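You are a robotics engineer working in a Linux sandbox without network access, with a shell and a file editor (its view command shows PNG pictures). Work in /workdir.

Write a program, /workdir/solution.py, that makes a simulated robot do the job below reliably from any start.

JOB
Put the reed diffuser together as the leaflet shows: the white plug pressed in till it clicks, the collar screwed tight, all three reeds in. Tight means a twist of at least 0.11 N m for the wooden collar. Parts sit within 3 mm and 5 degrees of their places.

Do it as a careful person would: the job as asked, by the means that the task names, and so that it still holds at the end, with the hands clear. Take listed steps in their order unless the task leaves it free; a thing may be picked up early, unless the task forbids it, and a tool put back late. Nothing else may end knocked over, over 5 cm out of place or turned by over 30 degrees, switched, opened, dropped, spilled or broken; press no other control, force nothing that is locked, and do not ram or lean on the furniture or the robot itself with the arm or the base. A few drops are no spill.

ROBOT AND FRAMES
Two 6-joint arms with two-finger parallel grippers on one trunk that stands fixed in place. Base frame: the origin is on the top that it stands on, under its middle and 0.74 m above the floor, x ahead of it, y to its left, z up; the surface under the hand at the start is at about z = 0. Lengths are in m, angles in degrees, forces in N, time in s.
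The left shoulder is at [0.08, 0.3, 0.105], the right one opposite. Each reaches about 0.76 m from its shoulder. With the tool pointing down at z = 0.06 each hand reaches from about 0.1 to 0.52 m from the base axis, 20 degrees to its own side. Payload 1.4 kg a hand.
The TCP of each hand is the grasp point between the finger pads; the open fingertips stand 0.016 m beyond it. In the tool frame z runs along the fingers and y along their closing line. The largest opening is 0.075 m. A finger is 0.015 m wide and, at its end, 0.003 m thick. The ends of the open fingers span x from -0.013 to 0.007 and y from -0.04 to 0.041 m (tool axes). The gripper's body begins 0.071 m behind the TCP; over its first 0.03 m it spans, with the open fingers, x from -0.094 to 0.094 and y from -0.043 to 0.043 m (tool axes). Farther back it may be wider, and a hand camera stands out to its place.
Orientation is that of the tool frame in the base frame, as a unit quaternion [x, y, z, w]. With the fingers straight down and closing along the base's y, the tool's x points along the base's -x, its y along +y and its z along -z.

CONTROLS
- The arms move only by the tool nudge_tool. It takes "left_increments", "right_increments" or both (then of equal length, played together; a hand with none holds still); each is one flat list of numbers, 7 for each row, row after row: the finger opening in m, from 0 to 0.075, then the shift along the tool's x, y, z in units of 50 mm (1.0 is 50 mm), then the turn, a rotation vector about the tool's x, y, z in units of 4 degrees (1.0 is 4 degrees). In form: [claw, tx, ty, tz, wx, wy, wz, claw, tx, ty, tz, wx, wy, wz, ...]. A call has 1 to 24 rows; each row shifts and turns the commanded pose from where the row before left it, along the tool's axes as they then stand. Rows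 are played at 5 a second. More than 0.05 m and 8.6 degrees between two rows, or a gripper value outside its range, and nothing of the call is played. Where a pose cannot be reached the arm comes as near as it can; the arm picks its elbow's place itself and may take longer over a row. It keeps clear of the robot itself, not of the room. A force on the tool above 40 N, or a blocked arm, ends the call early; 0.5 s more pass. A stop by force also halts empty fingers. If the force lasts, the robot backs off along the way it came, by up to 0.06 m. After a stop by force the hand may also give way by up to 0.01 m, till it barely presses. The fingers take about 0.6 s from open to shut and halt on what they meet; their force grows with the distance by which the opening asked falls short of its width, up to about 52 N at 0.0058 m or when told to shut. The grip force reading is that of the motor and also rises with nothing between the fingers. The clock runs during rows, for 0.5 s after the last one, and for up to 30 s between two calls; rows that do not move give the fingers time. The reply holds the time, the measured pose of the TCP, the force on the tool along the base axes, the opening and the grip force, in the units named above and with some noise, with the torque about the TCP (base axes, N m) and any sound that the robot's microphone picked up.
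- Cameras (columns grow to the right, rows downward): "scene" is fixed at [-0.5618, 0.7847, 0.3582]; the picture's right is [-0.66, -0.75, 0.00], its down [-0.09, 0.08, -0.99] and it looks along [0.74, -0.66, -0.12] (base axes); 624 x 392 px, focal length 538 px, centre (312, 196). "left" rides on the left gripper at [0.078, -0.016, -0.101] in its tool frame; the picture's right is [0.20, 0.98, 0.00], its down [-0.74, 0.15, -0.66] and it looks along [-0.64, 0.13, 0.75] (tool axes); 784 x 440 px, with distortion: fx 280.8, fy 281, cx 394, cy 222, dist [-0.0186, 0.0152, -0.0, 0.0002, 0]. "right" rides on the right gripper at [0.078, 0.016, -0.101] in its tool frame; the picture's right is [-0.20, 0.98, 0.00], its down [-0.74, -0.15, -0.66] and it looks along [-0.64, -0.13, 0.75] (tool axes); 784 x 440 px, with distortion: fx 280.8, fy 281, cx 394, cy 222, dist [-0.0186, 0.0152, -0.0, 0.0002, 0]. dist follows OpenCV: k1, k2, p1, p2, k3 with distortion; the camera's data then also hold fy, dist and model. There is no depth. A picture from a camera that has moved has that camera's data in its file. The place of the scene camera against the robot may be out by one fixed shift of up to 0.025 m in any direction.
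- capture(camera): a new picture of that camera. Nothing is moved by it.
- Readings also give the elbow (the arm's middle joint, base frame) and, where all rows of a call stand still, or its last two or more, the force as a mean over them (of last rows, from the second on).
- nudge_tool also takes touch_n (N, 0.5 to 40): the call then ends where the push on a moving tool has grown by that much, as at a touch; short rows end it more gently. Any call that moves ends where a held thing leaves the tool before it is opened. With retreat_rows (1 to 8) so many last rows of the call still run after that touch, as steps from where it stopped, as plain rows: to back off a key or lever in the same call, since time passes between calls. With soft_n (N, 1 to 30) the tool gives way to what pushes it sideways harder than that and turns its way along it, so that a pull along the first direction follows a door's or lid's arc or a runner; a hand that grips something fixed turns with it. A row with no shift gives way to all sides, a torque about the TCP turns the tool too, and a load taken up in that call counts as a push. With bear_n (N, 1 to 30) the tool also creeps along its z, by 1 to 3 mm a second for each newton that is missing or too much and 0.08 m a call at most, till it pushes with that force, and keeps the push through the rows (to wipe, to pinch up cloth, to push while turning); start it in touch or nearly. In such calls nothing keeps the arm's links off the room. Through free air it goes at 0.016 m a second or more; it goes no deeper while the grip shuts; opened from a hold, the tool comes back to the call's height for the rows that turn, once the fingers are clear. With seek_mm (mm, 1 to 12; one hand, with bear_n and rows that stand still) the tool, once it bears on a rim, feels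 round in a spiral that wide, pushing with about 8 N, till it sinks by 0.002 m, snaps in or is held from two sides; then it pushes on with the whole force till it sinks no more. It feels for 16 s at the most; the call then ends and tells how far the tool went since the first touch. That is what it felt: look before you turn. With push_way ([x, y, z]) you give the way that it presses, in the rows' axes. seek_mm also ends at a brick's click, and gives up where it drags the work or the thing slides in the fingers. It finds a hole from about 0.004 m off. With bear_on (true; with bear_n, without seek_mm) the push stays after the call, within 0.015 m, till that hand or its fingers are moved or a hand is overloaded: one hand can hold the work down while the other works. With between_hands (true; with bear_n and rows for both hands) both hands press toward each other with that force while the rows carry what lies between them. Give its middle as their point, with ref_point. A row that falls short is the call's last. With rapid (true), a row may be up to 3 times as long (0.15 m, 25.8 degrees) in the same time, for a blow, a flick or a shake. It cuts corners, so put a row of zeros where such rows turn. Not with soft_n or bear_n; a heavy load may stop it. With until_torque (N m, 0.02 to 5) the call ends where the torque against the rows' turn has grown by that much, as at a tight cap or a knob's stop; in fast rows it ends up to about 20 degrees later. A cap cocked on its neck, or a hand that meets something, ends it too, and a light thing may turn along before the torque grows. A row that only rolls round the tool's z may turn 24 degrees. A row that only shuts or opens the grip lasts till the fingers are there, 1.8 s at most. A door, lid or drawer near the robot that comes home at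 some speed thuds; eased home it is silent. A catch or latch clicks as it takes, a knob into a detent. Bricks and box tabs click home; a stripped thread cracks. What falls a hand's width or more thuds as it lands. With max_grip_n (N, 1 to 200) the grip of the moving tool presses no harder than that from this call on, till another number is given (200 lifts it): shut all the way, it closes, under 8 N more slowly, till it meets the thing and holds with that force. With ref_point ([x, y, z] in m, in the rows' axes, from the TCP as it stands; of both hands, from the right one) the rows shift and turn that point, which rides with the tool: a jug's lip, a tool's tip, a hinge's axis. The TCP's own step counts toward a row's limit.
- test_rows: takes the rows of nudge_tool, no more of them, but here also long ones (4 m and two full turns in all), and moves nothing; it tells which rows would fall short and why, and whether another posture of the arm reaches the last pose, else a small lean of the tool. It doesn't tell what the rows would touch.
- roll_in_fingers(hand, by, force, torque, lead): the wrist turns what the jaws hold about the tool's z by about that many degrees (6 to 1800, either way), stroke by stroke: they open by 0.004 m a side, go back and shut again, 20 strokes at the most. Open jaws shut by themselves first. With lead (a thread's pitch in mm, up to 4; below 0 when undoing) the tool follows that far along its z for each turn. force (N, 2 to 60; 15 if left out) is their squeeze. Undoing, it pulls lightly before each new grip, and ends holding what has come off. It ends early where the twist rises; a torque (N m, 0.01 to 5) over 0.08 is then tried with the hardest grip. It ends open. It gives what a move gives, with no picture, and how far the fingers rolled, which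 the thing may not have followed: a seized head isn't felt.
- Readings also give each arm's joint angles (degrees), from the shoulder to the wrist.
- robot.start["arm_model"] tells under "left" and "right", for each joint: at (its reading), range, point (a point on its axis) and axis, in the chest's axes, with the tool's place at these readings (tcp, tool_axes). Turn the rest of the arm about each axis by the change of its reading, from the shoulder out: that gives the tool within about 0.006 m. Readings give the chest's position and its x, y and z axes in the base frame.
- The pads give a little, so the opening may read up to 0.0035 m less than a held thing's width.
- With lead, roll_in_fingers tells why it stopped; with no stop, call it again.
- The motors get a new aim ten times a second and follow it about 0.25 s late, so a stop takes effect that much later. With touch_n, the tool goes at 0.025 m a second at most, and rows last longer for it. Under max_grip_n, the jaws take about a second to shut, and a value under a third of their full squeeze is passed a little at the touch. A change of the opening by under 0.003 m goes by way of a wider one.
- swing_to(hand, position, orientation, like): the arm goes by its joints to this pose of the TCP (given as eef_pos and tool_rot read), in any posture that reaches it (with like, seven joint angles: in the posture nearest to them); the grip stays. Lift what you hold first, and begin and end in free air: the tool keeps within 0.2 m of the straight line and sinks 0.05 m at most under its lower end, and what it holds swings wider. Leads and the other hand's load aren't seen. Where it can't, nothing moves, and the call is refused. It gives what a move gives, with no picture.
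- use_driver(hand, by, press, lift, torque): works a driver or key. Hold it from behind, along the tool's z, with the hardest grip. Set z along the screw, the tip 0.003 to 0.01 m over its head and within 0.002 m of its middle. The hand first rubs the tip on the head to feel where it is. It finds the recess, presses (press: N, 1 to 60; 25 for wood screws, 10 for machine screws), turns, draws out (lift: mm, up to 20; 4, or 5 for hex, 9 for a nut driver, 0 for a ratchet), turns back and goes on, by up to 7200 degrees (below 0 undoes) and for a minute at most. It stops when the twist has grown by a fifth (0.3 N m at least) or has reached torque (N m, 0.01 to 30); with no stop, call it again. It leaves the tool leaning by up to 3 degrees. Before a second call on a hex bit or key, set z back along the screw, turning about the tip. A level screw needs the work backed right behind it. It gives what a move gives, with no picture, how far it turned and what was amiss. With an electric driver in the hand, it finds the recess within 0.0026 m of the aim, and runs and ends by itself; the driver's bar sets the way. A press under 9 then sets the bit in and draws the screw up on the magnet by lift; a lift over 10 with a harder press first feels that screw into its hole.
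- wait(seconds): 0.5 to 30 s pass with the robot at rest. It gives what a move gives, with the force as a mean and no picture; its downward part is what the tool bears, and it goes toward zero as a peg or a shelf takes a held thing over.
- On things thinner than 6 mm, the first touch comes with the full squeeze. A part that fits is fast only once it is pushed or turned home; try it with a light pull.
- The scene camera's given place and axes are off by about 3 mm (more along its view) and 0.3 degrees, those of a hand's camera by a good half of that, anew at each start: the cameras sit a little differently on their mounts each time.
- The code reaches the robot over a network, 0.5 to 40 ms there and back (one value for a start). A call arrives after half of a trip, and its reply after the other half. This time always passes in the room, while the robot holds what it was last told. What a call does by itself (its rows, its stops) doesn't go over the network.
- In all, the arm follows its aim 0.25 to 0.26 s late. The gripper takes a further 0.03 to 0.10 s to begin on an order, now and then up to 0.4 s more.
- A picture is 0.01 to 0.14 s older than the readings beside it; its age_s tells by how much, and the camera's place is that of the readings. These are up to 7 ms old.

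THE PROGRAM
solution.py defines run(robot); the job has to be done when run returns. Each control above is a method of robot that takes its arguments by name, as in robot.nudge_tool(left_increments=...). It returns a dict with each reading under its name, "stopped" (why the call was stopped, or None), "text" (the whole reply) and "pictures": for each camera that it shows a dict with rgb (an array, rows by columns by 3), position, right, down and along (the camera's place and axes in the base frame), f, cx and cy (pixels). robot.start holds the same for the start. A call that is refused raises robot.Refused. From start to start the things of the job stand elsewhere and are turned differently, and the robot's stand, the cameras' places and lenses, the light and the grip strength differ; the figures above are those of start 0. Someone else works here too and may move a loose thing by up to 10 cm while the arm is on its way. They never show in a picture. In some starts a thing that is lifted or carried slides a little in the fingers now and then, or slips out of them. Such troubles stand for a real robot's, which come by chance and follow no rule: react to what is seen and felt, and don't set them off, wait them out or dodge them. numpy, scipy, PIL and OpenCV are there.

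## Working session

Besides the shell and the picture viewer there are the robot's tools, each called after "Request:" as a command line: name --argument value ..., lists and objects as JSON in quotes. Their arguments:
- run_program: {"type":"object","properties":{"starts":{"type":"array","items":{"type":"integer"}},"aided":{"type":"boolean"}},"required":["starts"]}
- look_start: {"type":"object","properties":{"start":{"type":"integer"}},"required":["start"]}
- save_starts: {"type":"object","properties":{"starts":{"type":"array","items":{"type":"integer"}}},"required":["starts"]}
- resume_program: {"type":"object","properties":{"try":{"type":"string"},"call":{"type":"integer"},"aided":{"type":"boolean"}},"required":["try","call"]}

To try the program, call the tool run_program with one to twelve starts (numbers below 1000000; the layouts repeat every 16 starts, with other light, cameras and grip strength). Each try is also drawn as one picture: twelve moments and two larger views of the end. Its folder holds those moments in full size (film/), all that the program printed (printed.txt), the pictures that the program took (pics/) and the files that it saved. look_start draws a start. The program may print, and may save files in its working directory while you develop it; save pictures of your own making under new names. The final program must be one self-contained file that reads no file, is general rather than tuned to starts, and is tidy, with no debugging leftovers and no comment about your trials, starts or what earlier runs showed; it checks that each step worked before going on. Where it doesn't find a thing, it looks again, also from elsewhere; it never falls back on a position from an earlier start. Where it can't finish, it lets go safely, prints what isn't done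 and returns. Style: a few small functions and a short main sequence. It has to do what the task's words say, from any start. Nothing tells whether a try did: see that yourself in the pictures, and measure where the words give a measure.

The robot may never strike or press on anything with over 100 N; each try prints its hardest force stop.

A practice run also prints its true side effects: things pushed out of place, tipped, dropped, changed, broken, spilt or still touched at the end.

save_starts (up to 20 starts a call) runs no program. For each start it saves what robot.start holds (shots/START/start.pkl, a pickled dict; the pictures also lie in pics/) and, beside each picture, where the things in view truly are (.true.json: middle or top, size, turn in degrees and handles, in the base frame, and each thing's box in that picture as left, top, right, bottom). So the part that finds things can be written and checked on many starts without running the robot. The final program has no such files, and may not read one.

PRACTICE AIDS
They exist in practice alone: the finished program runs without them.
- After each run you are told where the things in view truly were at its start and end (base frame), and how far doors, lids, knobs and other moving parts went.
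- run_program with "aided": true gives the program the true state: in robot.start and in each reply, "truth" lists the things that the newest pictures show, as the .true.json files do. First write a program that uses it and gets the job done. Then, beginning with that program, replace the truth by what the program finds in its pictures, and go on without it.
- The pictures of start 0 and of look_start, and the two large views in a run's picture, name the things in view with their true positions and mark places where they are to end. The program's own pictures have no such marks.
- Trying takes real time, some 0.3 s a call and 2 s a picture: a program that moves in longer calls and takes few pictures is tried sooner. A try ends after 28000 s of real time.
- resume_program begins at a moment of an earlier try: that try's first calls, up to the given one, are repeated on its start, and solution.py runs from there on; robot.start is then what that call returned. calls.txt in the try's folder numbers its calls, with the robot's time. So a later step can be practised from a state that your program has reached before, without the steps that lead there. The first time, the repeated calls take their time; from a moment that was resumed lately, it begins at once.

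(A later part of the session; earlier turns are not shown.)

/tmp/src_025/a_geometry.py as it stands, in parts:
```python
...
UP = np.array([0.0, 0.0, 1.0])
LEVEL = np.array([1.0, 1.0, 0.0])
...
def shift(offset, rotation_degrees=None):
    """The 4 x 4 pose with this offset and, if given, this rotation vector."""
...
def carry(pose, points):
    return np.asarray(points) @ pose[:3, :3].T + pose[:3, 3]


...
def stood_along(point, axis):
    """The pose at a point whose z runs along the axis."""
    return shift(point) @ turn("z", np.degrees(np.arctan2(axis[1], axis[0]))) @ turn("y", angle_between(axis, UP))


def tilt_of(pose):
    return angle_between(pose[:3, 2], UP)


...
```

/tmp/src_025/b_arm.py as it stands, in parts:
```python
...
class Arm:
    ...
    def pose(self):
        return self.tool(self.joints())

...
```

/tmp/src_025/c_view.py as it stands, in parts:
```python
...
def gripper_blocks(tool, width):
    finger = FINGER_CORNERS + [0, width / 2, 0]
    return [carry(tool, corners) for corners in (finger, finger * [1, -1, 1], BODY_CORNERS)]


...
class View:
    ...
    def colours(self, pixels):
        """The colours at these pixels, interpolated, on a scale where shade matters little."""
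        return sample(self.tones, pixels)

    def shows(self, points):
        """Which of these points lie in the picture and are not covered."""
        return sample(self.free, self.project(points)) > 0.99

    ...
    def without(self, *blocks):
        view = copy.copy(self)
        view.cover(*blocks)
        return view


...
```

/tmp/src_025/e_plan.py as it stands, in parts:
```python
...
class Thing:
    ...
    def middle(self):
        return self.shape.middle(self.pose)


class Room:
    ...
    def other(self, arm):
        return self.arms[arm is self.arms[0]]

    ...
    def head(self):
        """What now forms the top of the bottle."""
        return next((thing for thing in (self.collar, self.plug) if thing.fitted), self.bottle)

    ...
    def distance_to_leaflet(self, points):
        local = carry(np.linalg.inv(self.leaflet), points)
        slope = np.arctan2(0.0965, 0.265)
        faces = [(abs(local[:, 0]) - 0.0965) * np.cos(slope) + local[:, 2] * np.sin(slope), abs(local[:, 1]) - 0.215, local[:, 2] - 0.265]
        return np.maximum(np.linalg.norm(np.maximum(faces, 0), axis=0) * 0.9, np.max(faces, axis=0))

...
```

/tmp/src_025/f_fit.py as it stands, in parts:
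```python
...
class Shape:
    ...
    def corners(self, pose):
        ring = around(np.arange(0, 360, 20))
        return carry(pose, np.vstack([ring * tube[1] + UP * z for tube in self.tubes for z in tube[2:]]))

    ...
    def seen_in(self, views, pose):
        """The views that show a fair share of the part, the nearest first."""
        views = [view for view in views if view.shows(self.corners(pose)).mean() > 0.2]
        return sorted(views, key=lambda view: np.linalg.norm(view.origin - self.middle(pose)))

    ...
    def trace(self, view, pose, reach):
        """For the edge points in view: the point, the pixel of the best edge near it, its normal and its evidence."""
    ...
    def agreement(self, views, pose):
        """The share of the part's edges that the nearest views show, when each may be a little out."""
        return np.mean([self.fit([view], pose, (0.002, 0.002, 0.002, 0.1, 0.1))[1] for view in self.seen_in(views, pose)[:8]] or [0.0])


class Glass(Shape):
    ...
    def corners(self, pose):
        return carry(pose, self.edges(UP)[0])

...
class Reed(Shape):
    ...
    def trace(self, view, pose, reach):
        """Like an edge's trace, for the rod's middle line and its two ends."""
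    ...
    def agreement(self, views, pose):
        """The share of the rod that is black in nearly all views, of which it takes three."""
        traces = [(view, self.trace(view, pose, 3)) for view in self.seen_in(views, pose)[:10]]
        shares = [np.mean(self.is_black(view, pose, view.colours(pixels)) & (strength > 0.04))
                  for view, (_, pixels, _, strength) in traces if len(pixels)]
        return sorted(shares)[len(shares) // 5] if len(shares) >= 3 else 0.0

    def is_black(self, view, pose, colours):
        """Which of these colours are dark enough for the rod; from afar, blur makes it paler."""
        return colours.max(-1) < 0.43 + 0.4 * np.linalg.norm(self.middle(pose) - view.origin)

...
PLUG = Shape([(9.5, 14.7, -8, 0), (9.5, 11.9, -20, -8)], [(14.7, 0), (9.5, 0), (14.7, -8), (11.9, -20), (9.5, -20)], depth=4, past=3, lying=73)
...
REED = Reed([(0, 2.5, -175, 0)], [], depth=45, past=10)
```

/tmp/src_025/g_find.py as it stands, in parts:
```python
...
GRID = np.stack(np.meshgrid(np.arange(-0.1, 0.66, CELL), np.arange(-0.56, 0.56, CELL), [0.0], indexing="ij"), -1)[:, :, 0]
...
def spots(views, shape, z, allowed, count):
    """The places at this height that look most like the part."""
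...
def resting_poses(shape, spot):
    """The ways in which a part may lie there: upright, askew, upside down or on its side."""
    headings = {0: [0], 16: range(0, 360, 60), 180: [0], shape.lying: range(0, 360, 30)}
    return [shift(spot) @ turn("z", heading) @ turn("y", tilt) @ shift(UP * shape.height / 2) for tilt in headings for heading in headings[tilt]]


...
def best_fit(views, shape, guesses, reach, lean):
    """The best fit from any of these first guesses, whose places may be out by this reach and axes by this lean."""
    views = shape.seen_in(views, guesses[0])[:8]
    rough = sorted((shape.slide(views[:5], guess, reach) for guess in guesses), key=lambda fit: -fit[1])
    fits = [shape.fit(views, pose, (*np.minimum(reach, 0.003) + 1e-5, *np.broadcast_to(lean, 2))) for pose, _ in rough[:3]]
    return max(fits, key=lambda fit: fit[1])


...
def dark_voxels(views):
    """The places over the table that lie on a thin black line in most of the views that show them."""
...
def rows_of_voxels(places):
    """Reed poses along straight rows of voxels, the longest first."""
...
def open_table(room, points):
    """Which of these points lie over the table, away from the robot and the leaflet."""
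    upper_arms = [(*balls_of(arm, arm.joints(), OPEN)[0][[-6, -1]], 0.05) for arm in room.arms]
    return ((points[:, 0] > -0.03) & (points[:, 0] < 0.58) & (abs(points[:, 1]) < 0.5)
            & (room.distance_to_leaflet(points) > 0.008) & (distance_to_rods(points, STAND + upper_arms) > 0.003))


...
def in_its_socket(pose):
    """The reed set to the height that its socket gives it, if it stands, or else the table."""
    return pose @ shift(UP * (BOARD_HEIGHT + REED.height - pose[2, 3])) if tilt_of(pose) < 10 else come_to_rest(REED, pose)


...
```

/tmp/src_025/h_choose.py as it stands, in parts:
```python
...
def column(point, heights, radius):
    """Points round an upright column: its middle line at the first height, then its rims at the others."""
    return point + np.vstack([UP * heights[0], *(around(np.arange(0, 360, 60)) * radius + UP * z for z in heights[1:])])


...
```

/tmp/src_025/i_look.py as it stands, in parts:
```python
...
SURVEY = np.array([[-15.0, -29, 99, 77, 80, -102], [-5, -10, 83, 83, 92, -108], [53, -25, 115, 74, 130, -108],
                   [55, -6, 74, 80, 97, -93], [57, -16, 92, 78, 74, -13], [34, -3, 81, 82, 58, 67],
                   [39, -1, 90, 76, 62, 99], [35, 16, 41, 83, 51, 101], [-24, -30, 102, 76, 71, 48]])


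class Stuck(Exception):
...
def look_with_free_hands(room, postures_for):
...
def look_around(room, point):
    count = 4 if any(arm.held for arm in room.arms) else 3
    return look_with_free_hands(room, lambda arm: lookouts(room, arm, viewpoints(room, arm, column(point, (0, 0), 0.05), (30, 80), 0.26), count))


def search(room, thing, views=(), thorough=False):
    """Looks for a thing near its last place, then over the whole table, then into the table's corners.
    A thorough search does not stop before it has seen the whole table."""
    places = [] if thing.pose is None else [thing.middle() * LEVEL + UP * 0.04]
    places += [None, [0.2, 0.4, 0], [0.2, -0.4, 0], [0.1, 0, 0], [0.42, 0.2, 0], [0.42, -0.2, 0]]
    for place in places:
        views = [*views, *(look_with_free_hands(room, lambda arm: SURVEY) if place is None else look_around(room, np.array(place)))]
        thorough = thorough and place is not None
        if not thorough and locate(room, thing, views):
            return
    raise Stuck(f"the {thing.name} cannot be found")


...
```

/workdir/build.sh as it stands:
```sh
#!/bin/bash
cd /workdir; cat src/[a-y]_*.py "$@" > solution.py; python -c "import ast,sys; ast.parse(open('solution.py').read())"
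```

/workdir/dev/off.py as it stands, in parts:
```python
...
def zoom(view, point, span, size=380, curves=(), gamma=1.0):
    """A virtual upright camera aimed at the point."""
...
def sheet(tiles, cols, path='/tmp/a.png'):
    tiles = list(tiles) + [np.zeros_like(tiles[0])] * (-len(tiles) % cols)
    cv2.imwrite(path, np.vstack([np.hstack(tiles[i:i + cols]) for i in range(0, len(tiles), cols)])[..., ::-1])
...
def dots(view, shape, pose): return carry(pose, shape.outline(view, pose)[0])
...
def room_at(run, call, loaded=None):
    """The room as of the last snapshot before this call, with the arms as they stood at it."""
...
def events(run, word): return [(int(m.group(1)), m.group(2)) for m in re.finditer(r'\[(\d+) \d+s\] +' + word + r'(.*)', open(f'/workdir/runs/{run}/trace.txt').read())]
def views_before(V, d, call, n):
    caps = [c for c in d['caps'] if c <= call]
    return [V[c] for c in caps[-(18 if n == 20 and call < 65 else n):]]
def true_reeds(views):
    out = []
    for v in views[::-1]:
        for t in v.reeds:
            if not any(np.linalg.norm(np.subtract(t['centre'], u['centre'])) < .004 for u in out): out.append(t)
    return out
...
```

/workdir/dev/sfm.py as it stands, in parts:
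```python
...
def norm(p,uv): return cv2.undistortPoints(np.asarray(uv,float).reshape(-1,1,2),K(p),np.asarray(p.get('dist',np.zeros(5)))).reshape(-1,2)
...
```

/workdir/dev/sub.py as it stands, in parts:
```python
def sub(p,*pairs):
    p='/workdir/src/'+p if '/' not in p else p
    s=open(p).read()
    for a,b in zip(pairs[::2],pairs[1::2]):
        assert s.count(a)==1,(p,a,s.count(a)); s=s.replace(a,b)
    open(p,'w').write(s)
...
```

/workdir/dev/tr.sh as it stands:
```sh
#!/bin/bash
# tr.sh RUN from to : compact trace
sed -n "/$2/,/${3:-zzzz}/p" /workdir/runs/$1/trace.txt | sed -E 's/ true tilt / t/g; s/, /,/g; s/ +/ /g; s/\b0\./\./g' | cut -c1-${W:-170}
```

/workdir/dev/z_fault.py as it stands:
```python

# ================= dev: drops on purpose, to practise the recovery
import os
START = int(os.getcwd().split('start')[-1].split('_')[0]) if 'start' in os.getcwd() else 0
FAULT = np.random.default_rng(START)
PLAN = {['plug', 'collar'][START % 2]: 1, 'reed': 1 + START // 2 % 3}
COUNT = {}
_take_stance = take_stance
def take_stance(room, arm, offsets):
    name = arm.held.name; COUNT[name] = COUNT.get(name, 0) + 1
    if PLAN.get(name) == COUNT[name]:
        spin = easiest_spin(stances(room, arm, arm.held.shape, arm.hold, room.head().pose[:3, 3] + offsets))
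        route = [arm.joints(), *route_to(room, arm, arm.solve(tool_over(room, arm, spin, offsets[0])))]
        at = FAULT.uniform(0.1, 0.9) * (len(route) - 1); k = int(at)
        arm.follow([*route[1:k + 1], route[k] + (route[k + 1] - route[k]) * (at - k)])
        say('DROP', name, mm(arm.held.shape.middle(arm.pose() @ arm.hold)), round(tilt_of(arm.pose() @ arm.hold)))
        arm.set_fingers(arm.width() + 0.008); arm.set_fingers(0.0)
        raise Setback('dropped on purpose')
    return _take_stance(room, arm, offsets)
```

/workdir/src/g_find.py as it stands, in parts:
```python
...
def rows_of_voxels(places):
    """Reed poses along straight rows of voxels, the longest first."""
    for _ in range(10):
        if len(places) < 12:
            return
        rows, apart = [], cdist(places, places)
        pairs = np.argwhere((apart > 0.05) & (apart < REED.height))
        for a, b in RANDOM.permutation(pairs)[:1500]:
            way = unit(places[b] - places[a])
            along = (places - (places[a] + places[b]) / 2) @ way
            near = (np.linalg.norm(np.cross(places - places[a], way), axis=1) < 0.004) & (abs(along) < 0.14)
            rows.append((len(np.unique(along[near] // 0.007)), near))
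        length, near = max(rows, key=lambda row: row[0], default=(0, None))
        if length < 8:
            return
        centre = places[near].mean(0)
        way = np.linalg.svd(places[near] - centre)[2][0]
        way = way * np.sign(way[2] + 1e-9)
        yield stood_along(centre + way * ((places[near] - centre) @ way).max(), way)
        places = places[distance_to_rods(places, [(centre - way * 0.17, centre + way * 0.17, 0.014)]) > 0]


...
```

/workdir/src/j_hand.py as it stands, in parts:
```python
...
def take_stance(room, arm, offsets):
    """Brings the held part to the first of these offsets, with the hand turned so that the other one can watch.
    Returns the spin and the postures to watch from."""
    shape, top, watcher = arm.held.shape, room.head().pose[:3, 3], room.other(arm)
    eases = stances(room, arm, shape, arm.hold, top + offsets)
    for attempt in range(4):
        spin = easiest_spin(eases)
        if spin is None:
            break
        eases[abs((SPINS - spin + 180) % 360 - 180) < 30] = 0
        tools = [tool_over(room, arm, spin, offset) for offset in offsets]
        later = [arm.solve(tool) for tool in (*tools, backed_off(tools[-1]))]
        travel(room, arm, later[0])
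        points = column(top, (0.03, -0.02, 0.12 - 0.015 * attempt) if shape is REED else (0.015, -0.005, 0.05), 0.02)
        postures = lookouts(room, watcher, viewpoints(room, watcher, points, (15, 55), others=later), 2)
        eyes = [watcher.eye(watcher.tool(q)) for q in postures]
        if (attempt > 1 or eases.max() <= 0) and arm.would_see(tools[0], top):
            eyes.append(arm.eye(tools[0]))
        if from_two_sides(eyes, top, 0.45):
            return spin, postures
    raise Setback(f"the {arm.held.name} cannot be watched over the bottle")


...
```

```bash
cd /workdir && cat > /tmp/h1.py <<'E'
exec(open('/workdir/dev/off.py').read())
tiles=[]
for run in ('025_start44','024_start25','024_start33','024_start34'):
    for call,txt in events(run,'SETBACK the reed is hidden'):
        room,V,d=room_at(run,call)
        caps=[c for c in d['caps'] if c<=call][-3:]
        vs=[V[c] for c in caps]
        r=max(vs[-1].reeds or vs[0].reeds,key=lambda t:t['centre'][2]); mid=np.array(r['centre']); pose=shift(mid+UP*.0875)
        top=room.head().pose[:3,3]
        print(run,call,caps,'mid',mid,'top',top)
        for v in vs:
            hand=gripper_blocks(*v.hands[vs[-1].arm.side])
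            w=v.without(*hand) if v.arm is not vs[-1].arm else v
            print('   ',v.arm.side,v.origin,'head',round(np.degrees(np.arctan2(*(v.origin-top)[1::-1]))),round(np.degrees(np.arctan2(*(v.origin-mid)[1::-1]))),'share',w.shows(REED.corners(pose)).mean().round(2))
            tiles.append(cv2.resize((v.rgb*(0.6+0.4*w.free[...,None])).astype(np.uint8),(520,292)))
sheet(tiles,3)
E
OMP_NUM_THREADS=1 python /tmp/h1.py
```

```text
025_start44 597 [592, 595, 597] mid [0.135 0.198 0.213] top [0.131  0.1643 0.113 ]
    left [0.3557 0.3355 0.2966] head 37 32 share 0.0
    left [0.137  0.4332 0.2272] head 89 90 share 0.67
    right [0.1003 0.0677 0.2656] head -108 -105 share 0.47
024_start25 476 [471, 474, 476] mid [0.203 0.038 0.207] top [0.1999 0.0347 0.113 ]
    left [0.0371 0.1884 0.2146] head 137 138 share 0.7
    left [0.2288 0.2156 0.2573] head 81 82 share 0.53
    right [ 0.1268 -0.065   0.2805] head -126 -126 share 0.5
024_start33 480 [475, 478, 480] mid [0.275 0.024 0.206] top [0.2707 0.0208 0.113 ]
    left [0.1194 0.1403 0.2087] head 142 143 share 0.6
    left [0.2903 0.2049 0.2472] head 84 85 share 0.6
    right [ 0.174  -0.0546  0.2787] head -142 -142 share 0.53
024_start34 443 [438, 441, 443] mid [ 0.179 -0.038  0.217] top [ 0.2056 -0.0146  0.113 ]
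    right [ 0.0973 -0.1479  0.2787] head -129 -127 share 0.53
    right [ 0.3117 -0.2467  0.2133] head -65 -58 share 0.12
    left [0.1471 0.0879 0.2898] head 120 104 share 0.53
```

View /tmp/a.png

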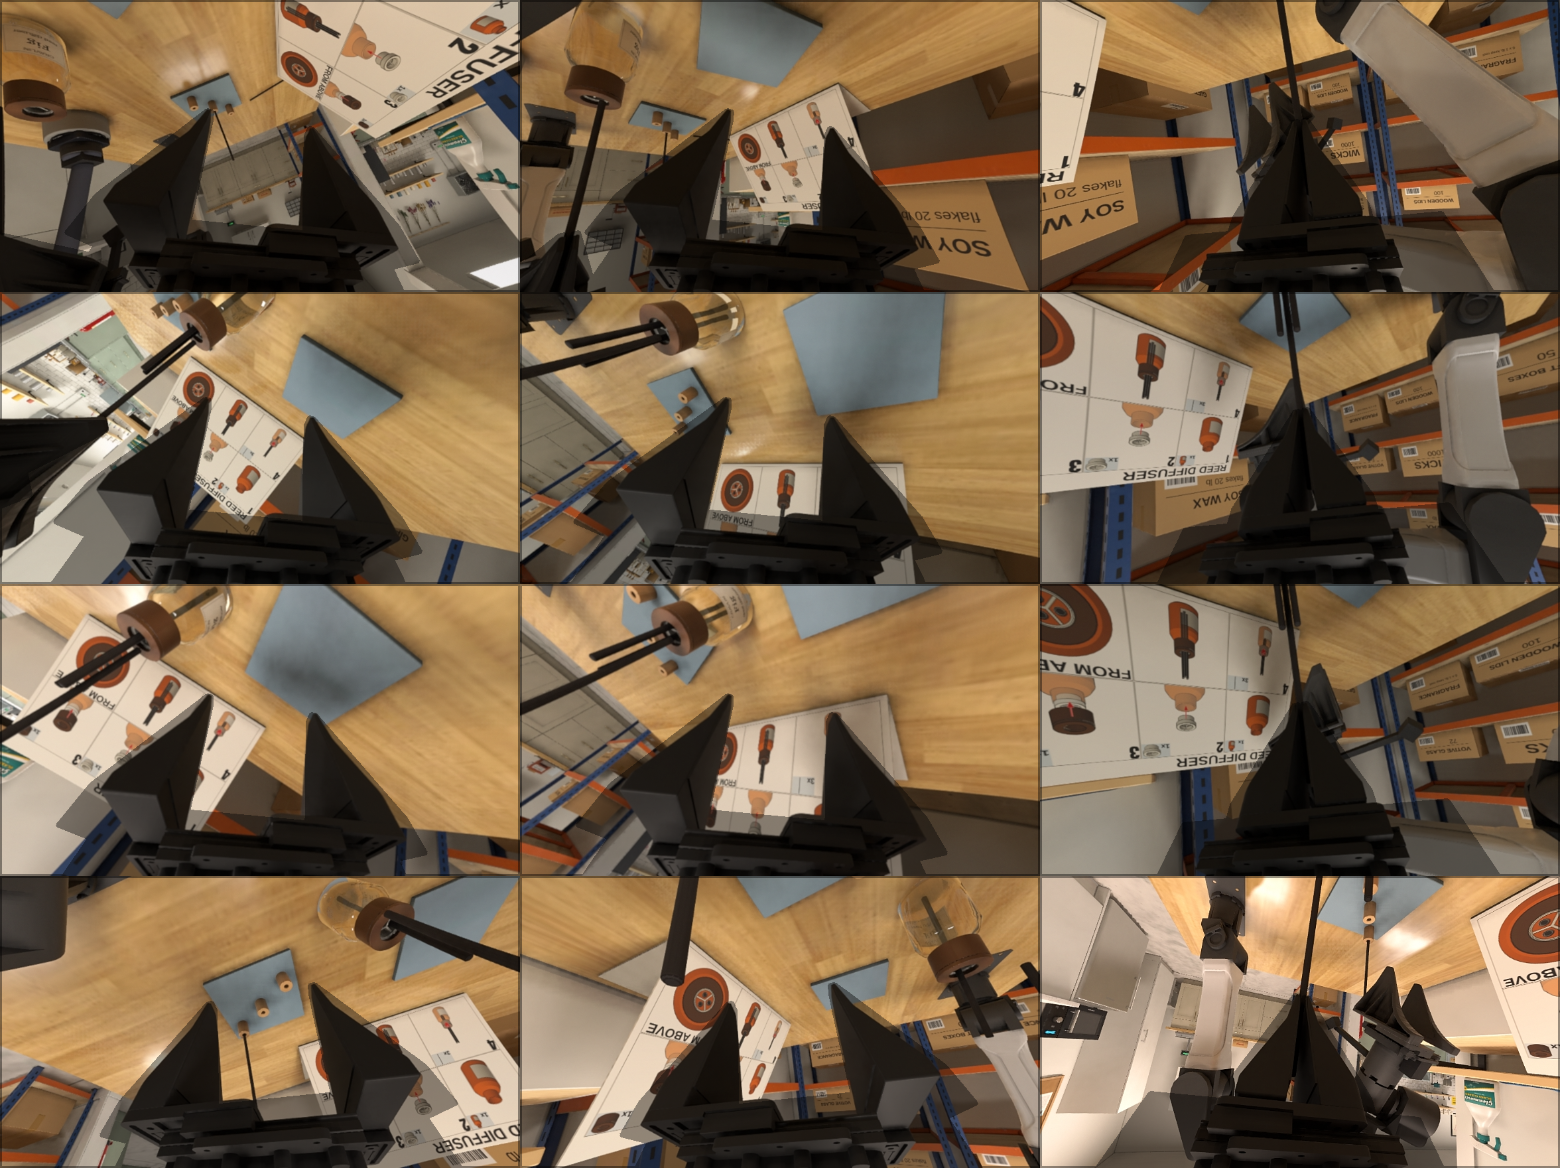

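```bash
cd /workdir && for r in 024_start25:476 024_start33:480 024_start34:443; do W=230 dev/tr.sh ${r%:*} $((${r#*:}-25)) ${r#*:}; done
```

```text
[236 418s] grip .0418 [-2.8,.0,-2.1]
[249 439s] stroke [.01,.05,.07,.02,.03,.07,.06,.04,.04] F [ .9 -1.2 14.2 .34 -.01 .05] top [206.1,-18.0,113.4]
[256 451s] sight [.88] moved [-.6,-5.4,-.0] err [.4,2.2,.6] t0
[257 452s] grip .0422 [-3.5,.0,-1.8]
[270 474s] stroke [.03,.05,.05,.05,.08,.06,.06,.04,-.03] F [ . .2 13. .01 -.18 . ] top [204.5,-16.7,111.5]
[273 481s] stroke by left 20 135.0
[277 488s] sight [.96] moved [.7,-3.2,-.0] err [-.3,2.0,.6] t0
[280 490s] sight [.92] moved [.7,.1,-.0] err [.3,2.1,.6] t0
[284 494s] sight [.9] moved [-1.7,-.8,-.0] err [-1.3,1.3,.6] t0
[285 496s] grip .0416 [-2.5,.0,-2.5]
[298 517s] stroke [.03,.08,.06,.05,.06,.05,.05,.05,-.03] F [-.4 2.8 10.7 .03 .02 .01] top [203.7,-16.4,112.7]
[306 531s] sight [.88] moved [2.3,-1.2,-.0] err [.3,2.0,.4] t0
[307 533s] grip .0415 [-5.1,.0,-.9]
[320 554s] stroke [.01,-.0,.11,.06,.04,.02,.05,.05,.06] F [-2.4 3.1 10.9 -.14 -.18 . ] top [205.9,-15.1,111.2]
[326 565s] sight [.88] moved [-2.0,-2.5,-.0] err [-1.1,1.5,.3] t0
[327 567s] grip .0415 [-1.3,.0,-1.8]
[338 584s] stroke [-.0,.02,.02,.1,.2,.27,.25] F [-2.5 3. 11.8 -.04 -.16 .04] top [206.6,-14.6,110.7]
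[341 591s] == put_reeds_in call 341
[355 622s] aligned 4 of 4 [16,17,16,17] [205.7,-14.6,113.0]
[355 622s] ribs 40.0 161.0
[355 622s] free [.65,.92,.83,.83,.8] 3 []
[355 622s] == put_in_reed call 355
[355 622s] pick reed left 40
[359 633s] sight [1.0] moved [.7,1.0,-1.6] err [-.6,2.4,-2.1] t1
[362 635s] sight [1.0] moved [.9,.6,.9] err [.2,2.9,-1.1] t1
[365 637s] sight [1.0] moved [-.3,-.3,-.8] err [-.1,2.5,-1.9] t1
[366 639s] grip .0039 [-29.8,.0,-28.2]
[368 644s] stance 285.0 2 lookouts
[377 668s] aligned 3 of 3 [25,19,24] [204.5,-15.8,113.0]
[377 668s] hold [.56,.95,.89,.99,.94] tip-head [-5.9,36.0,17.8] tilt .3 H [-31.6,-.3,-29.5] part err [-1.0,1.4,1.3] t0 head err [-1.5,1.2,-.3] t0
[389 684s] aligned 2 of 3 [19,25] [204.6,-15.8,113.0]
[389 684s] hold [.69,.87,.95,.0,.93] tip-head [-.0,5.4,6.8] tilt .2 H [-31.3,.3,-29.6] part err [-.7,1.6,.3] t1 head err [-1.4,1.2,-.3] t0
[402 708s] lower True off [.5,2.2,1.5,.8,1.0,.8,1.4,1.0,1.5,.6,.6,.5,.2] Fz [.3,1.6,1.8,2.6,-.8,1.0,2.1,1.9,-1.8,2.1,2.0,2.0,1.6]
[420 752s] aligned 4 of 4 [16,16,17,17] [205.6,-14.6,113.0]
[420 752s] ribs 40.0 161.0
[420 752s] free [.73,.83,.96,.85,.76] 2 [(np.float64(1.8),'err [-.4,1.0,.5] t1')]
[420 752s] == put_in_reed call 420
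[420 752s] pick reed left 40
[424 764s] sight [1.0] moved [1.1,1.1,-1.1] err [-.3,2.1,-1.6] t1
[427 766s] sight [1.0] moved [.5,.3,.4] err [.1,2.3,-1.2] t1
[432 772s] sight [1.0] moved [-1.8,-1.3,.0] err [-1.8,1.1,-1.2] t1
[433 774s] grip .004 [-29.4,.0,-27.6]
[435 779s] stance 277.5 2 lookouts
[443 802s] aligned 2 of 3 [23,27] [205.2,-15.0,113.0]
```

```bash
cd /workdir && cat > /tmp/h2.py <<'E'
exec(open('/workdir/dev/off.py').read())
run='025_start44'
room,V,d=room_at(run,739)
views=views_before(V,d,739,24)
print([ (t['centre'],t['tilt'],t['yaw']) for t in true_reeds(views)])
places=dark_voxels(views); places=places[open_table(room,places)]
print(len(places))
tiles=[]
for g in rows_of_voxels(places):
    p,q=best_fit(views,REED,[in_its_socket(g)],(0.005,)*3,5); p=in_its_socket(p)
    tr=[(v,REED.trace(v,p,3)) for v in REED.seen_in(views,p)[:10]]
    sh=[(np.mean(REED.is_black(v,p,v.colours(px))).round(2),np.mean(s>.04).round(2)) for v,(_,px,_,s) in tr if len(px)]
    print(REED.middle(g),round(tilt_of(g)),REED.middle(p),round(tilt_of(p)),round(q,2),REED.agreement(views,p),np.array(sh).T.tolist())
    if abs(REED.middle(p)-[.301,-.012,0]).max()<.03:
        for v,_ in tr: tiles.append(zoom(v,REED.middle(p),.22,300,[carry(p,-UP*np.array([0,.175])[:,None])]))
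if tiles: sheet(tiles[:10],5)
E
OMP_NUM_THREADS=1 python /tmp/h2.py
```

```text
[([0.452, -0.171, 0.003], 90, -73.0), ([0.269, -0.114, 0.097], 2, -91.0), ([0.301, -0.012, 0.003], 90, 75.0)]
653
[ 0.304  -0.0125  0.003 ] 90 [ 0.3033 -0.0122  0.0027] 90 0.93 1.0 [[1.0, 1.0, 1.0, 1.0, 1.0, 1.0, 1.0, 1.0, 1.0, 1.0], [1.0, 1.0, 0.98, 1.0, 1.0, 1.0, 1.0, 1.0, 1.0, 1.0]]
[ 0.2698 -0.1146  0.0956] 2 [ 0.27   -0.1143  0.0965] 2 0.89 1.0 [[1.0, 1.0, 1.0, 1.0, 1.0, 1.0, 1.0, 1.0, 1.0, 1.0], [1.0, 1.0, 1.0, 1.0, 1.0, 1.0, 1.0, 1.0, 1.0, 1.0]]
[ 0.4085 -0.1861  0.003 ] 90 [ 0.4051 -0.1865  0.0027] 90 0.75 0.7142857142857143 [[1.0, 0.73, 1.0, 0.73, 0.71, 0.73, 0.85, 0.73, 1.0, 0.64], [1.0, 0.6, 1.0, 0.73, 0.71, 0.73, 0.85, 0.73, 0.9, 0.61]]
[0.3482 0.1938 0.0042] 84 [0.3377 0.1895 0.0034] 89 0.59 0.0 [[1.0, 0.23, 1.0, 0.61, 0.67, 0.0, 1.0, 0.73, 0.0, 0.0], [0.85, 0.08, 1.0, 0.61, 0.67, 0.9, 1.0, 0.75, 0.0, 0.0]]
[0.0818 0.2045 0.0638] 49 [0.0802 0.2023 0.058 ] 50 0.14 0.02702702702702703 [[0.92, 0.5, 0.81, 0.18, 0.5, 1.0, 0.4, 0.35, 0.84, 0.88], [0.03, 0.13, 0.11, 0.11, 0.43, 0.29, 0.0, 0.03, 0.16, 0.12]]
[0.232  0.5093 0.0682] 31 [0.2275 0.5067 0.0643] 36 0.15 0.0 [[0.0, 0.0, 0.42, 0.69, 0.6, 0.07], [0.0, 0.0, 0.33, 0.67, 0.38, 0.0]]
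```

```bash
cd /workdir && cat > /tmp/h3.py <<'E'
exec(open('/workdir/dev/off.py').read())
run='025_start36'
room,V,d=room_at(run,267)
views=views_before(V,d,267,48)
mid=np.array([.403,.073,.016])
print(room.leaflet[:3,3], room.distance_to_leaflet(mid[None]), room.distance_to_leaflet(mid[None]*LEVEL))
vs=sorted([v for v in views if v.shows(mid)],key=lambda v:np.linalg.norm(v.origin-mid))
pose,q=best_fit(views,PLUG,resting_poses(PLUG,mid+[.003,-.003,0]),(.012,.012,.007),8)
print(PLUG.middle(pose),tilt_of(pose),q,PLUG.agreement(views,pose))
for z in (.015,):
    allowed=open_table(room, GRID.reshape(-1, 3)).reshape(GRID.shape[:2])
    print(list(spots(views,PLUG,z,allowed,6)))
sheet([zoom(v,mid,.1,300,[dots(v,PLUG,pose)[::3]]) for v in vs[:10]],5)
E
OMP_NUM_THREADS=1 python /tmp/h3.py
```

```text
[0.5064 0.0387 0.    ] [0.0131] [0.0076]
[0.4046 0.0716 0.0205] 70.47034802313512 0.4558223022678759 0.48239084267608906
[array([0.402, 0.07 , 0.015]), array([ 0.272, -0.174,  0.015]), array([0.15 , 0.234, 0.015]), array([ 0.154, -0.06 ,  0.015]), array([ 0.23 , -0.19 ,  0.015]), array([0.306, 0.06 , 0.015])]
```

View /tmp/a.png

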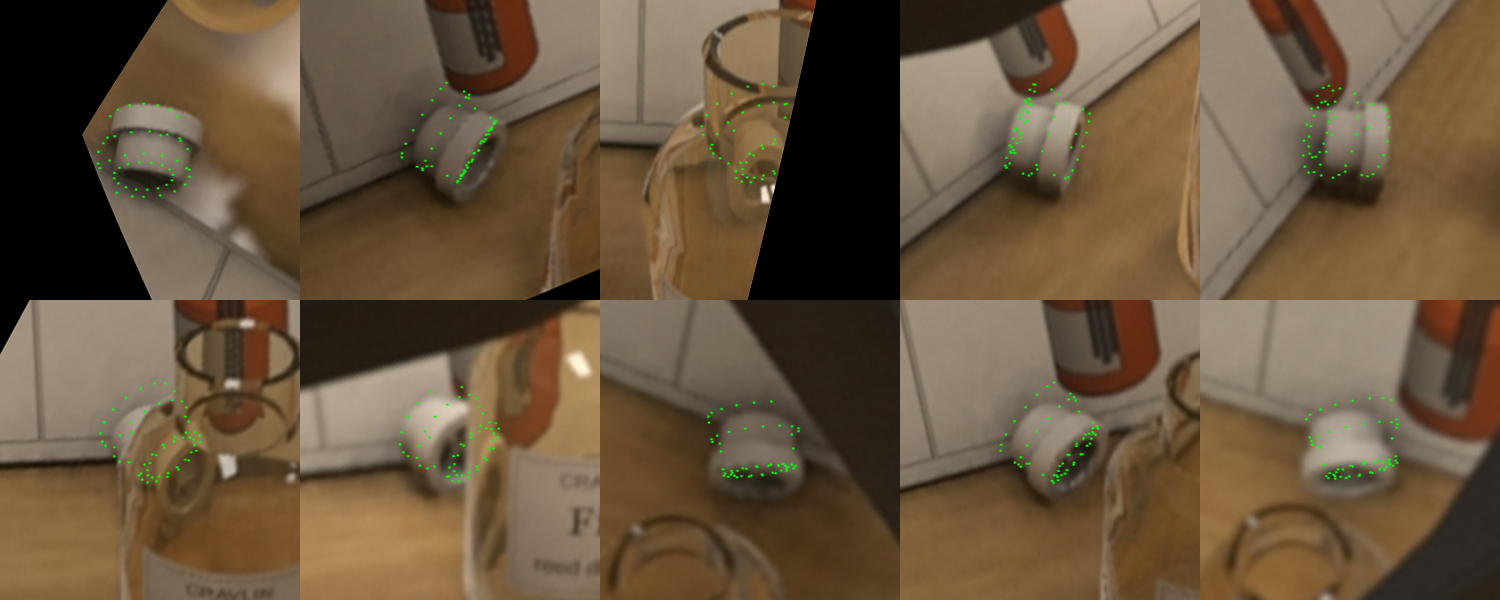

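```bash
cd /workdir && cat dev/sub.py && cat > /tmp/e1.py <<'E'
exec(open('/workdir/dev/sub.py').read())
sub('g_find', '''        way = way * np.sign(way[2] + 1e-9)
        yield stood_along(centre + way * ((places[near] - centre) @ way).max(), way)
''', '''        for upward in (way, -way):
            if upward[2] > -0.2:
                yield stood_along(centre + upward * ((places[near] - centre) @ upward).max(), upward)
''')
sub('j_hand', '''        points = column(top, (0.03, -0.02, 0.12 - 0.015 * attempt) if shape is REED else (0.015, -0.005, 0.05), 0.02)
''', '''        points = column(top, (0.03, -0.02, 0.12 - 0.015 * attempt) if shape is REED else (0.015, -0.005, 0.05), 0.02)
        points = np.vstack([points, points[-6:] + offsets[0] * LEVEL])
''')
E
python /tmp/e1.py; OMP_NUM_THREADS=1 python /tmp/h2.py | cut -c1-120
```

```text
def sub(p,*pairs):
    p='/workdir/src/'+p if '/' not in p else p
    s=open(p).read()
    for a,b in zip(pairs[::2],pairs[1::2]):
        assert s.count(a)==1,(p,a,s.count(a)); s=s.replace(a,b)
    open(p,'w').write(s)
def redef(p,name,text):
    """Replaces the top-level def of that name."""
    import re
    p='/workdir/src/'+p if '/' not in p else p
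    s=open(p).read(); m=re.search(r'^def '+name+r'\(.*?(?=^\S|\Z)',s,re.S|re.M); assert m,name
    s=s[:m.start()]+(text.strip('\n')+'\n\n\n' if text else '')+s[m.end():]
    open(p,'w').write(s.rstrip('\n')+'\n')
[([0.452, -0.171, 0.003], 90, -73.0), ([0.269, -0.114, 0.097], 2, -91.0), ([0.301, -0.012, 0.003], 90, 75.0)]
653
[ 0.304  -0.0125  0.003 ] 90 [ 0.3033 -0.0122  0.0027] 90 0.93 1.0 [[1.0, 1.0, 1.0, 1.0, 1.0, 1.0, 1.0, 1.0, 1.0, 1.0], 
[ 0.2698 -0.1146  0.0956] 2 [ 0.27   -0.1143  0.0965] 2 0.89 1.0 [[1.0, 1.0, 1.0, 1.0, 1.0, 1.0, 1.0, 1.0, 1.0, 1.0], [1
[ 0.4085 -0.1861  0.003 ] 90 [ 0.4051 -0.1865  0.0027] 90 0.75 0.7142857142857143 [[1.0, 0.73, 1.0, 0.73, 0.71, 0.73, 0.
[0.3482 0.1938 0.0042] 84 [0.3377 0.1895 0.0034] 89 0.59 0.0 [[1.0, 0.23, 1.0, 0.61, 0.67, 0.0, 1.0, 0.73, 0.0, 0.0], [0
[0.0818 0.2045 0.0638] 49 [0.0802 0.2023 0.058 ] 50 0.14 0.02702702702702703 [[0.92, 0.5, 0.81, 0.18, 0.5, 1.0, 0.4, 0.3
[0.232  0.5093 0.0682] 31 [0.2275 0.5067 0.0643] 36 0.15 0.0 [[0.0, 0.0, 0.42, 0.69, 0.6, 0.07], [0.0, 0.0, 0.33, 0.67, Traceback (most recent call last):
  File "/tmp/e1.py", line 2, in <module>
    sub('g_find', '''        way = way * np.sign(way[2] + 1e-9)
    ~~~^^^^^^^^^^^^^^^^^^^^^^^^^^^^^^^^^^^^^^^^^^^^^^^^^^^^^^^^
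            yield stood_along(centre + way * ((places[near] - centre) @ way).max(), way)
            ^^^^^^^^^^^^^^^^^^^^^^^^^^^^^^^^^^^^^^^^^^^^^^^^^^^^^^^^^^^^^^^^^^^^^^^^^^^^
    ...<2 lines>...
                    yield stood_along(centre + upward * ((places[near] - centre) @ upward).max(), upward)
                    ^^^^^^^^^^^^^^^^^^^^^^^^^^^^^^^^^^^^^^^^^^^^^^^^^^^^^^^^^^^^^^^^^^^^^^^^^^^^^^^^^^^^^
    ''')
    ^^^^
  File "<string>", line 3, in sub
FileNotFoundError: [Errno 2] No such file or directory: '/workdir/src/g_find'
```

```bash
cd /workdir && cat > /tmp/e1.py <<'E'
exec(open('/workdir/dev/sub.py').read())
sub('g_find.py', '''        way = way * np.sign(way[2] + 1e-9)
        yield stood_along(centre + way * ((places[near] - centre) @ way).max(), way)
''', '''        for upward in (way, -way):
            if upward[2] > -0.2:
                yield stood_along(centre + upward * ((places[near] - centre) @ upward).max(), upward)
''')
sub('j_hand.py', '''        points = column(top, (0.03, -0.02, 0.12 - 0.015 * attempt) if shape is REED else (0.015, -0.005, 0.05), 0.02)
''', '''        heights = (0.03, -0.02, 0.12 - 0.015 * attempt) if shape is REED else (0.015, -0.005, 0.05)
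        points = np.vstack([column(top, heights, 0.02), column(top + offsets[0] * LEVEL, heights[::2], 0.004)])
''')
E
python /tmp/e1.py; OMP_NUM_THREADS=1 python /tmp/h2.py | cut -c1-120; cat /tmp/c9.py
```

```text
[([0.452, -0.171, 0.003], 90, -73.0), ([0.269, -0.114, 0.097], 2, -91.0), ([0.301, -0.012, 0.003], 90, 75.0)]
653
[ 0.304  -0.0125  0.003 ] 90 [ 0.3033 -0.0122  0.0027] 90 0.93 1.0 [[1.0, 1.0, 1.0, 1.0, 1.0, 1.0, 1.0, 1.0, 1.0, 1.0], 
[ 0.3    -0.0114  0.003 ] 90 [ 0.3002 -0.0114  0.0026] 90 0.94 1.0 [[1.0, 1.0, 1.0, 1.0, 1.0, 1.0, 1.0, 1.0, 1.0, 1.0], 
[ 0.2698 -0.1146  0.0956] 2 [ 0.27   -0.1143  0.0965] 2 0.89 1.0 [[1.0, 1.0, 1.0, 1.0, 1.0, 1.0, 1.0, 1.0, 1.0, 1.0], [1
[ 0.4085 -0.1861  0.003 ] 90 [ 0.4051 -0.1865  0.0027] 90 0.75 0.7142857142857143 [[1.0, 0.73, 1.0, 0.73, 0.71, 0.73, 0.
[ 0.455  -0.1721  0.003 ] 90 [ 0.4536 -0.1714  0.0025] 90 0.85 0.8125 [[1.0, 0.78, 1.0, 1.0, 0.72, 1.0, 1.0, 1.0, 1.0, 0
[0.2836 0.1666 0.0114] 96 [0.3212 0.1834 0.0032] 90 0.68 0.0 [[1.0, 0.31, 1.0, 0.82, 0.77, 0.0, 1.0, 0.83, 0.0, 0.0], [0
[0.3482 0.1938 0.0042] 84 [0.3377 0.1895 0.0034] 89 0.59 0.0 [[1.0, 0.23, 1.0, 0.61, 0.67, 0.0, 1.0, 0.73, 0.0, 0.0], [0
[0.0818 0.2045 0.0638] 49 [0.0802 0.2023 0.058 ] 50 0.14 0.02702702702702703 [[0.92, 0.5, 0.81, 0.18, 0.5, 1.0, 0.4, 0.3
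[0.232  0.5093 0.0682] 31 [0.2275 0.5067 0.0643] 36 0.15 0.0 [[0.0, 0.0, 0.42, 0.69, 0.6, 0.07], [0.0, 0.0, 0.33, 0.67, 
exec(open('/tmp/c8.py').read().split("if __name__")[0])
for s,call in CASES[int(sys.argv[1])::2]:
    room,arm,name,lean=case(s,call); top=room.head().pose[:3,3]; w=room.other(arm)
    for rep in range(2):
        pts=column(top,(0.03,-0.02,.12) if name=='reed' else (.015,-.005,.05),.02); t0=time.time()
        found=viewpoints(room,w,pts,(15,55)); t1=time.time(); L=lookouts(room,w,found,2); eyes=[(w.tool(q)@w.lens())[:3,3]-top for q in L]
        print(f'{s} {name} {arm.side[0]}{lean} n{len(found)} {t1-t0:.0f}s+{time.time()-t1:.0f}s sides',len({side_of(v[2]) for v in found}),[(round(np.degrees(np.arctan2(e[1],e[0]))),round(90-angle_between(e,UP)),round(np.linalg.norm(e)*100),round(room.gauge(w,OPEN)(q)*1000)) for e,q in zip(eyes,L)],flush=True)
```

```bash
cd /workdir && cat > /tmp/e2.py <<'E'
exec(open('/workdir/dev/sub.py').read())
sub('i_look.py', '''    """Looks for a thing near its last place, then over the whole table, then into the table's corners.
    A thorough search does not stop before it has seen the whole table."""
    places = [] if thing.pose is None else [thing.middle() * LEVEL + UP * 0.04]
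    places += [None, [0.2, 0.4, 0], [0.2, -0.4, 0], [0.1, 0, 0], [0.42, 0.2, 0], [0.42, -0.2, 0]]
    for place in places:
        views = [*views, *(look_with_free_hands(room, lambda arm: SURVEY) if place is None else look_around(room, np.array(place)))]
''', '''    """Looks for a thing near its last place, then over the whole table, near the things like it and into the
    table's corners. A thorough search does not stop before it has seen the whole table."""
    alike = [other for other in room.things if other.shape is thing.shape and other is not thing and not other.fitted]
    last = [other.middle() * LEVEL + UP * 0.04 for other in (thing, *alike) if other.pose is not None]
    for place in (*last[:1], None, *last[1:], *NOOKS):
        views = [*views, *(look_with_free_hands(room, lambda arm: SURVEY) if place is None else look_around(room, place))]
''', '''[39, -1, 90, 76, 62, 99], [35, 16, 41, 83, 51, 101], [-24, -30, 102, 76, 71, 48]])
''', '''[39, -1, 90, 76, 62, 99], [35, 16, 41, 83, 51, 101], [-24, -30, 102, 76, 71, 48]])
NOOKS = np.array([[0.2, 0.4, 0], [0.2, -0.4, 0], [0.1, 0, 0], [0.42, 0.2, 0], [0.42, -0.2, 0]])
''')
E
python /tmp/e2.py; cat /tmp/t3.py | head -60
```

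```text
exec(open('/workdir/dev/off.py').read())
for s in range(int(sys.argv[1]),16,int(sys.argv[2])):
    room, views, T = room_of(s)
    room.leaflet, poses, _ = pickle.load(open(f'/workdir/dev/room_{s}.pkl','rb'))
    B = room.boards = overlay(views, .009, like_board) > .4
    for t, P in zip(room.things, poses): t.pose = P
    b = room.bottle.pose[:3,3]; line=f'{s:2d} B{B.sum()*4e-6/.0225:.1f} {len(bare_spots(room))} {b[:2].round(2)}'
    def show(th, use):
        t0=time.time(); arm, tool = choose_pick(room, th, use, -30*(use.__qualname__.count("lambda")>1))
        if arm is None: return f' NONE({time.time()-t0:.0f}s)'
        H = np.linalg.inv(tool) @ th.pose
        return f' {arm.side[0]}{angle_between(-H[:3,2], UP):.0f}({time.time()-t0:.0f}s)'
    lay = lambda th: (lambda arm, hold: laying_merit(room, arm, th.shape, hold))
    for th, offs in ((room.plug, np.array([UP*.044, UP*.008])), (room.collar, np.array([UP*.061, UP*.0195]))):
        use = lambda a,h: stances(room,a,th.shape,h,b+offs).max(); line += ' | '+th.name[0]+show(th,use); P=th.pose; m=th.middle()*LEVEL
        th.pose = shift(m+UP*th.shape.radius)@turn('z',RANDOM.uniform(0,360))@turn('y',90)@shift(UP*th.shape.height/2); line += ' side'+(x:=show(th,use))+(show(th,lay(th)) if 'NONE' in x else '')
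        th.pose = shift(m)@turn('y',180); line += ' over'+show(th,lay(th)); th.pose=P
    offs = np.array([[.036,0,.014],[.006,0,.005],[.006,0,-.038]])+UP*(.175+.013); r=room.reeds[0]; use=lambda a,h: stances(room,a,REED,h,b+offs).max()
    line += ' | R'+show(r,use)
    r.pose = shift(bare_spots(room)[RANDOM.integers(20)]+UP*.0025)@turn('z',RANDOM.uniform(0,360))@turn('y',90)@shift(UP*.087); line += ' lying'+(x:=show(r,use))+(show(r,lay(r)) if 'NONE' in x else '')
    print(line, flush=True)
```

```bash
cd /workdir && sed -i "s/^COUNT = {}/COUNT = {}\nif START < 36: PLAN = {}/" dev/z_fault.py && ./build.sh dev/z_dev.py dev/z_fault.py && rm -rf /tmp/src_026 && cp -r src /tmp/src_026 && grep -n "hook('" dev/z_dev.py | cut -c1-110 && grep -n "set_down(\|choose_stroke(\|locate(\|sight(\|grip(\|sink(\|take_stance(" src/*.py | grep -v "def " | cut -c1-150
```

```text
54:hook('best_fit', lambda out, views, shape, *a, **k: Q.append(round(float(out[1]), 2)))
56:hook('choose_pick', lambda out, room, thing, *a, **k: say('pick', thing.name, out[0] and out[0].side, out[0
57:hook('choose_stroke', lambda out, room: say('stroke by', out[0].side, round(180 - tilt_of(out[1])), out[2])
58:hook('set_down', None, lambda room, arm: say('SET DOWN'))
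59:hook('locate', lambda out, room, thing, views: say('locate', thing.name, len(views), out, qs(), [(mm(t.midd
60:hook('sight', lambda out, arm, thing: say(' sight', qs(), 'moved', mm(thing.pose[:3, 3] - DEV['was']), off_
61:hook('grip', lambda out, arm, thing, *a: say(' grip', arm.width(), mm(out[:3, 3])))
65:hook('measure_hold', after_hold)
66:hook('align_on_head', lambda out, room, views, *a: say(' aligned', len(out), 'of', len(views), [int(np.lina
67:hook('sink', lambda out, arm, force, lowest, **k: say(' sink', force, 'over lowest', mm(arm.pose()[2, 3] - 
68:hook('stroke', lambda out, room, arm, hold, *a: say(' stroke', np.round(out, 2).tolist(), 'F', arm.wrench()
69:hook('free_sectors', lambda out, room: say('free', qs(), len(out), [(round(tilt_of(r.pose), 1), off_truth(r
70:hook('rib_heading', lambda out, room, views: say(' ribs', out, DEV['robot'].truth.get('neck plug', {}).get(
71:hook('take_stance', lambda out, room, arm, *a: say(' stance', out[0], len(out[1]), 'lookouts'))
80:hook('insist', None, lambda room, step, *a: snapshot(room, step.__name__))
81:hook('put_in_reed', None, lambda room, *a: snapshot(room, 'put_in_reed'))
src/i_look.py:29:    missed = [thing for thing in (room.plug, room.collar, room.bottle, room.reeds[0]) if not locate(room, thing, views)]
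src/i_look.py:68:        if not thorough and locate(room, thing, views):
src/j_hand.py:34:        sight(arm, thing)
src/j_hand.py:40:    sight(arm, thing)
src/j_hand.py:42:        sink(arm, 3, arm.pose()[2, 3] - 0.004, rows=3)
src/j_hand.py:53:    arm.hold, arm.held = grip(arm, thing, CARRY_GRIP), thing
src/j_hand.py:65:        set_down(room, arm)
src/j_hand.py:76:    set_down(room, arm)
src/j_hand.py:89:    sink(arm, 3, tool[2, 3] - 0.015)
src/j_hand.py:182:    spin, postures = take_stance(room, arm, offsets)
src/k_steps.py:29:    sink(arm, 6, seat - 0.006)
src/k_steps.py:48:    arm, first, length = choose_stroke(room)
src/k_steps.py:54:            sink(arm, force, lowest)
src/k_steps.py:93:    arm, first, length = choose_stroke(room)
src/k_steps.py:97:        hold = grip(arm, collar, FULL_GRIP)
src/m_main.py:48:                set_down(room, arm)
```

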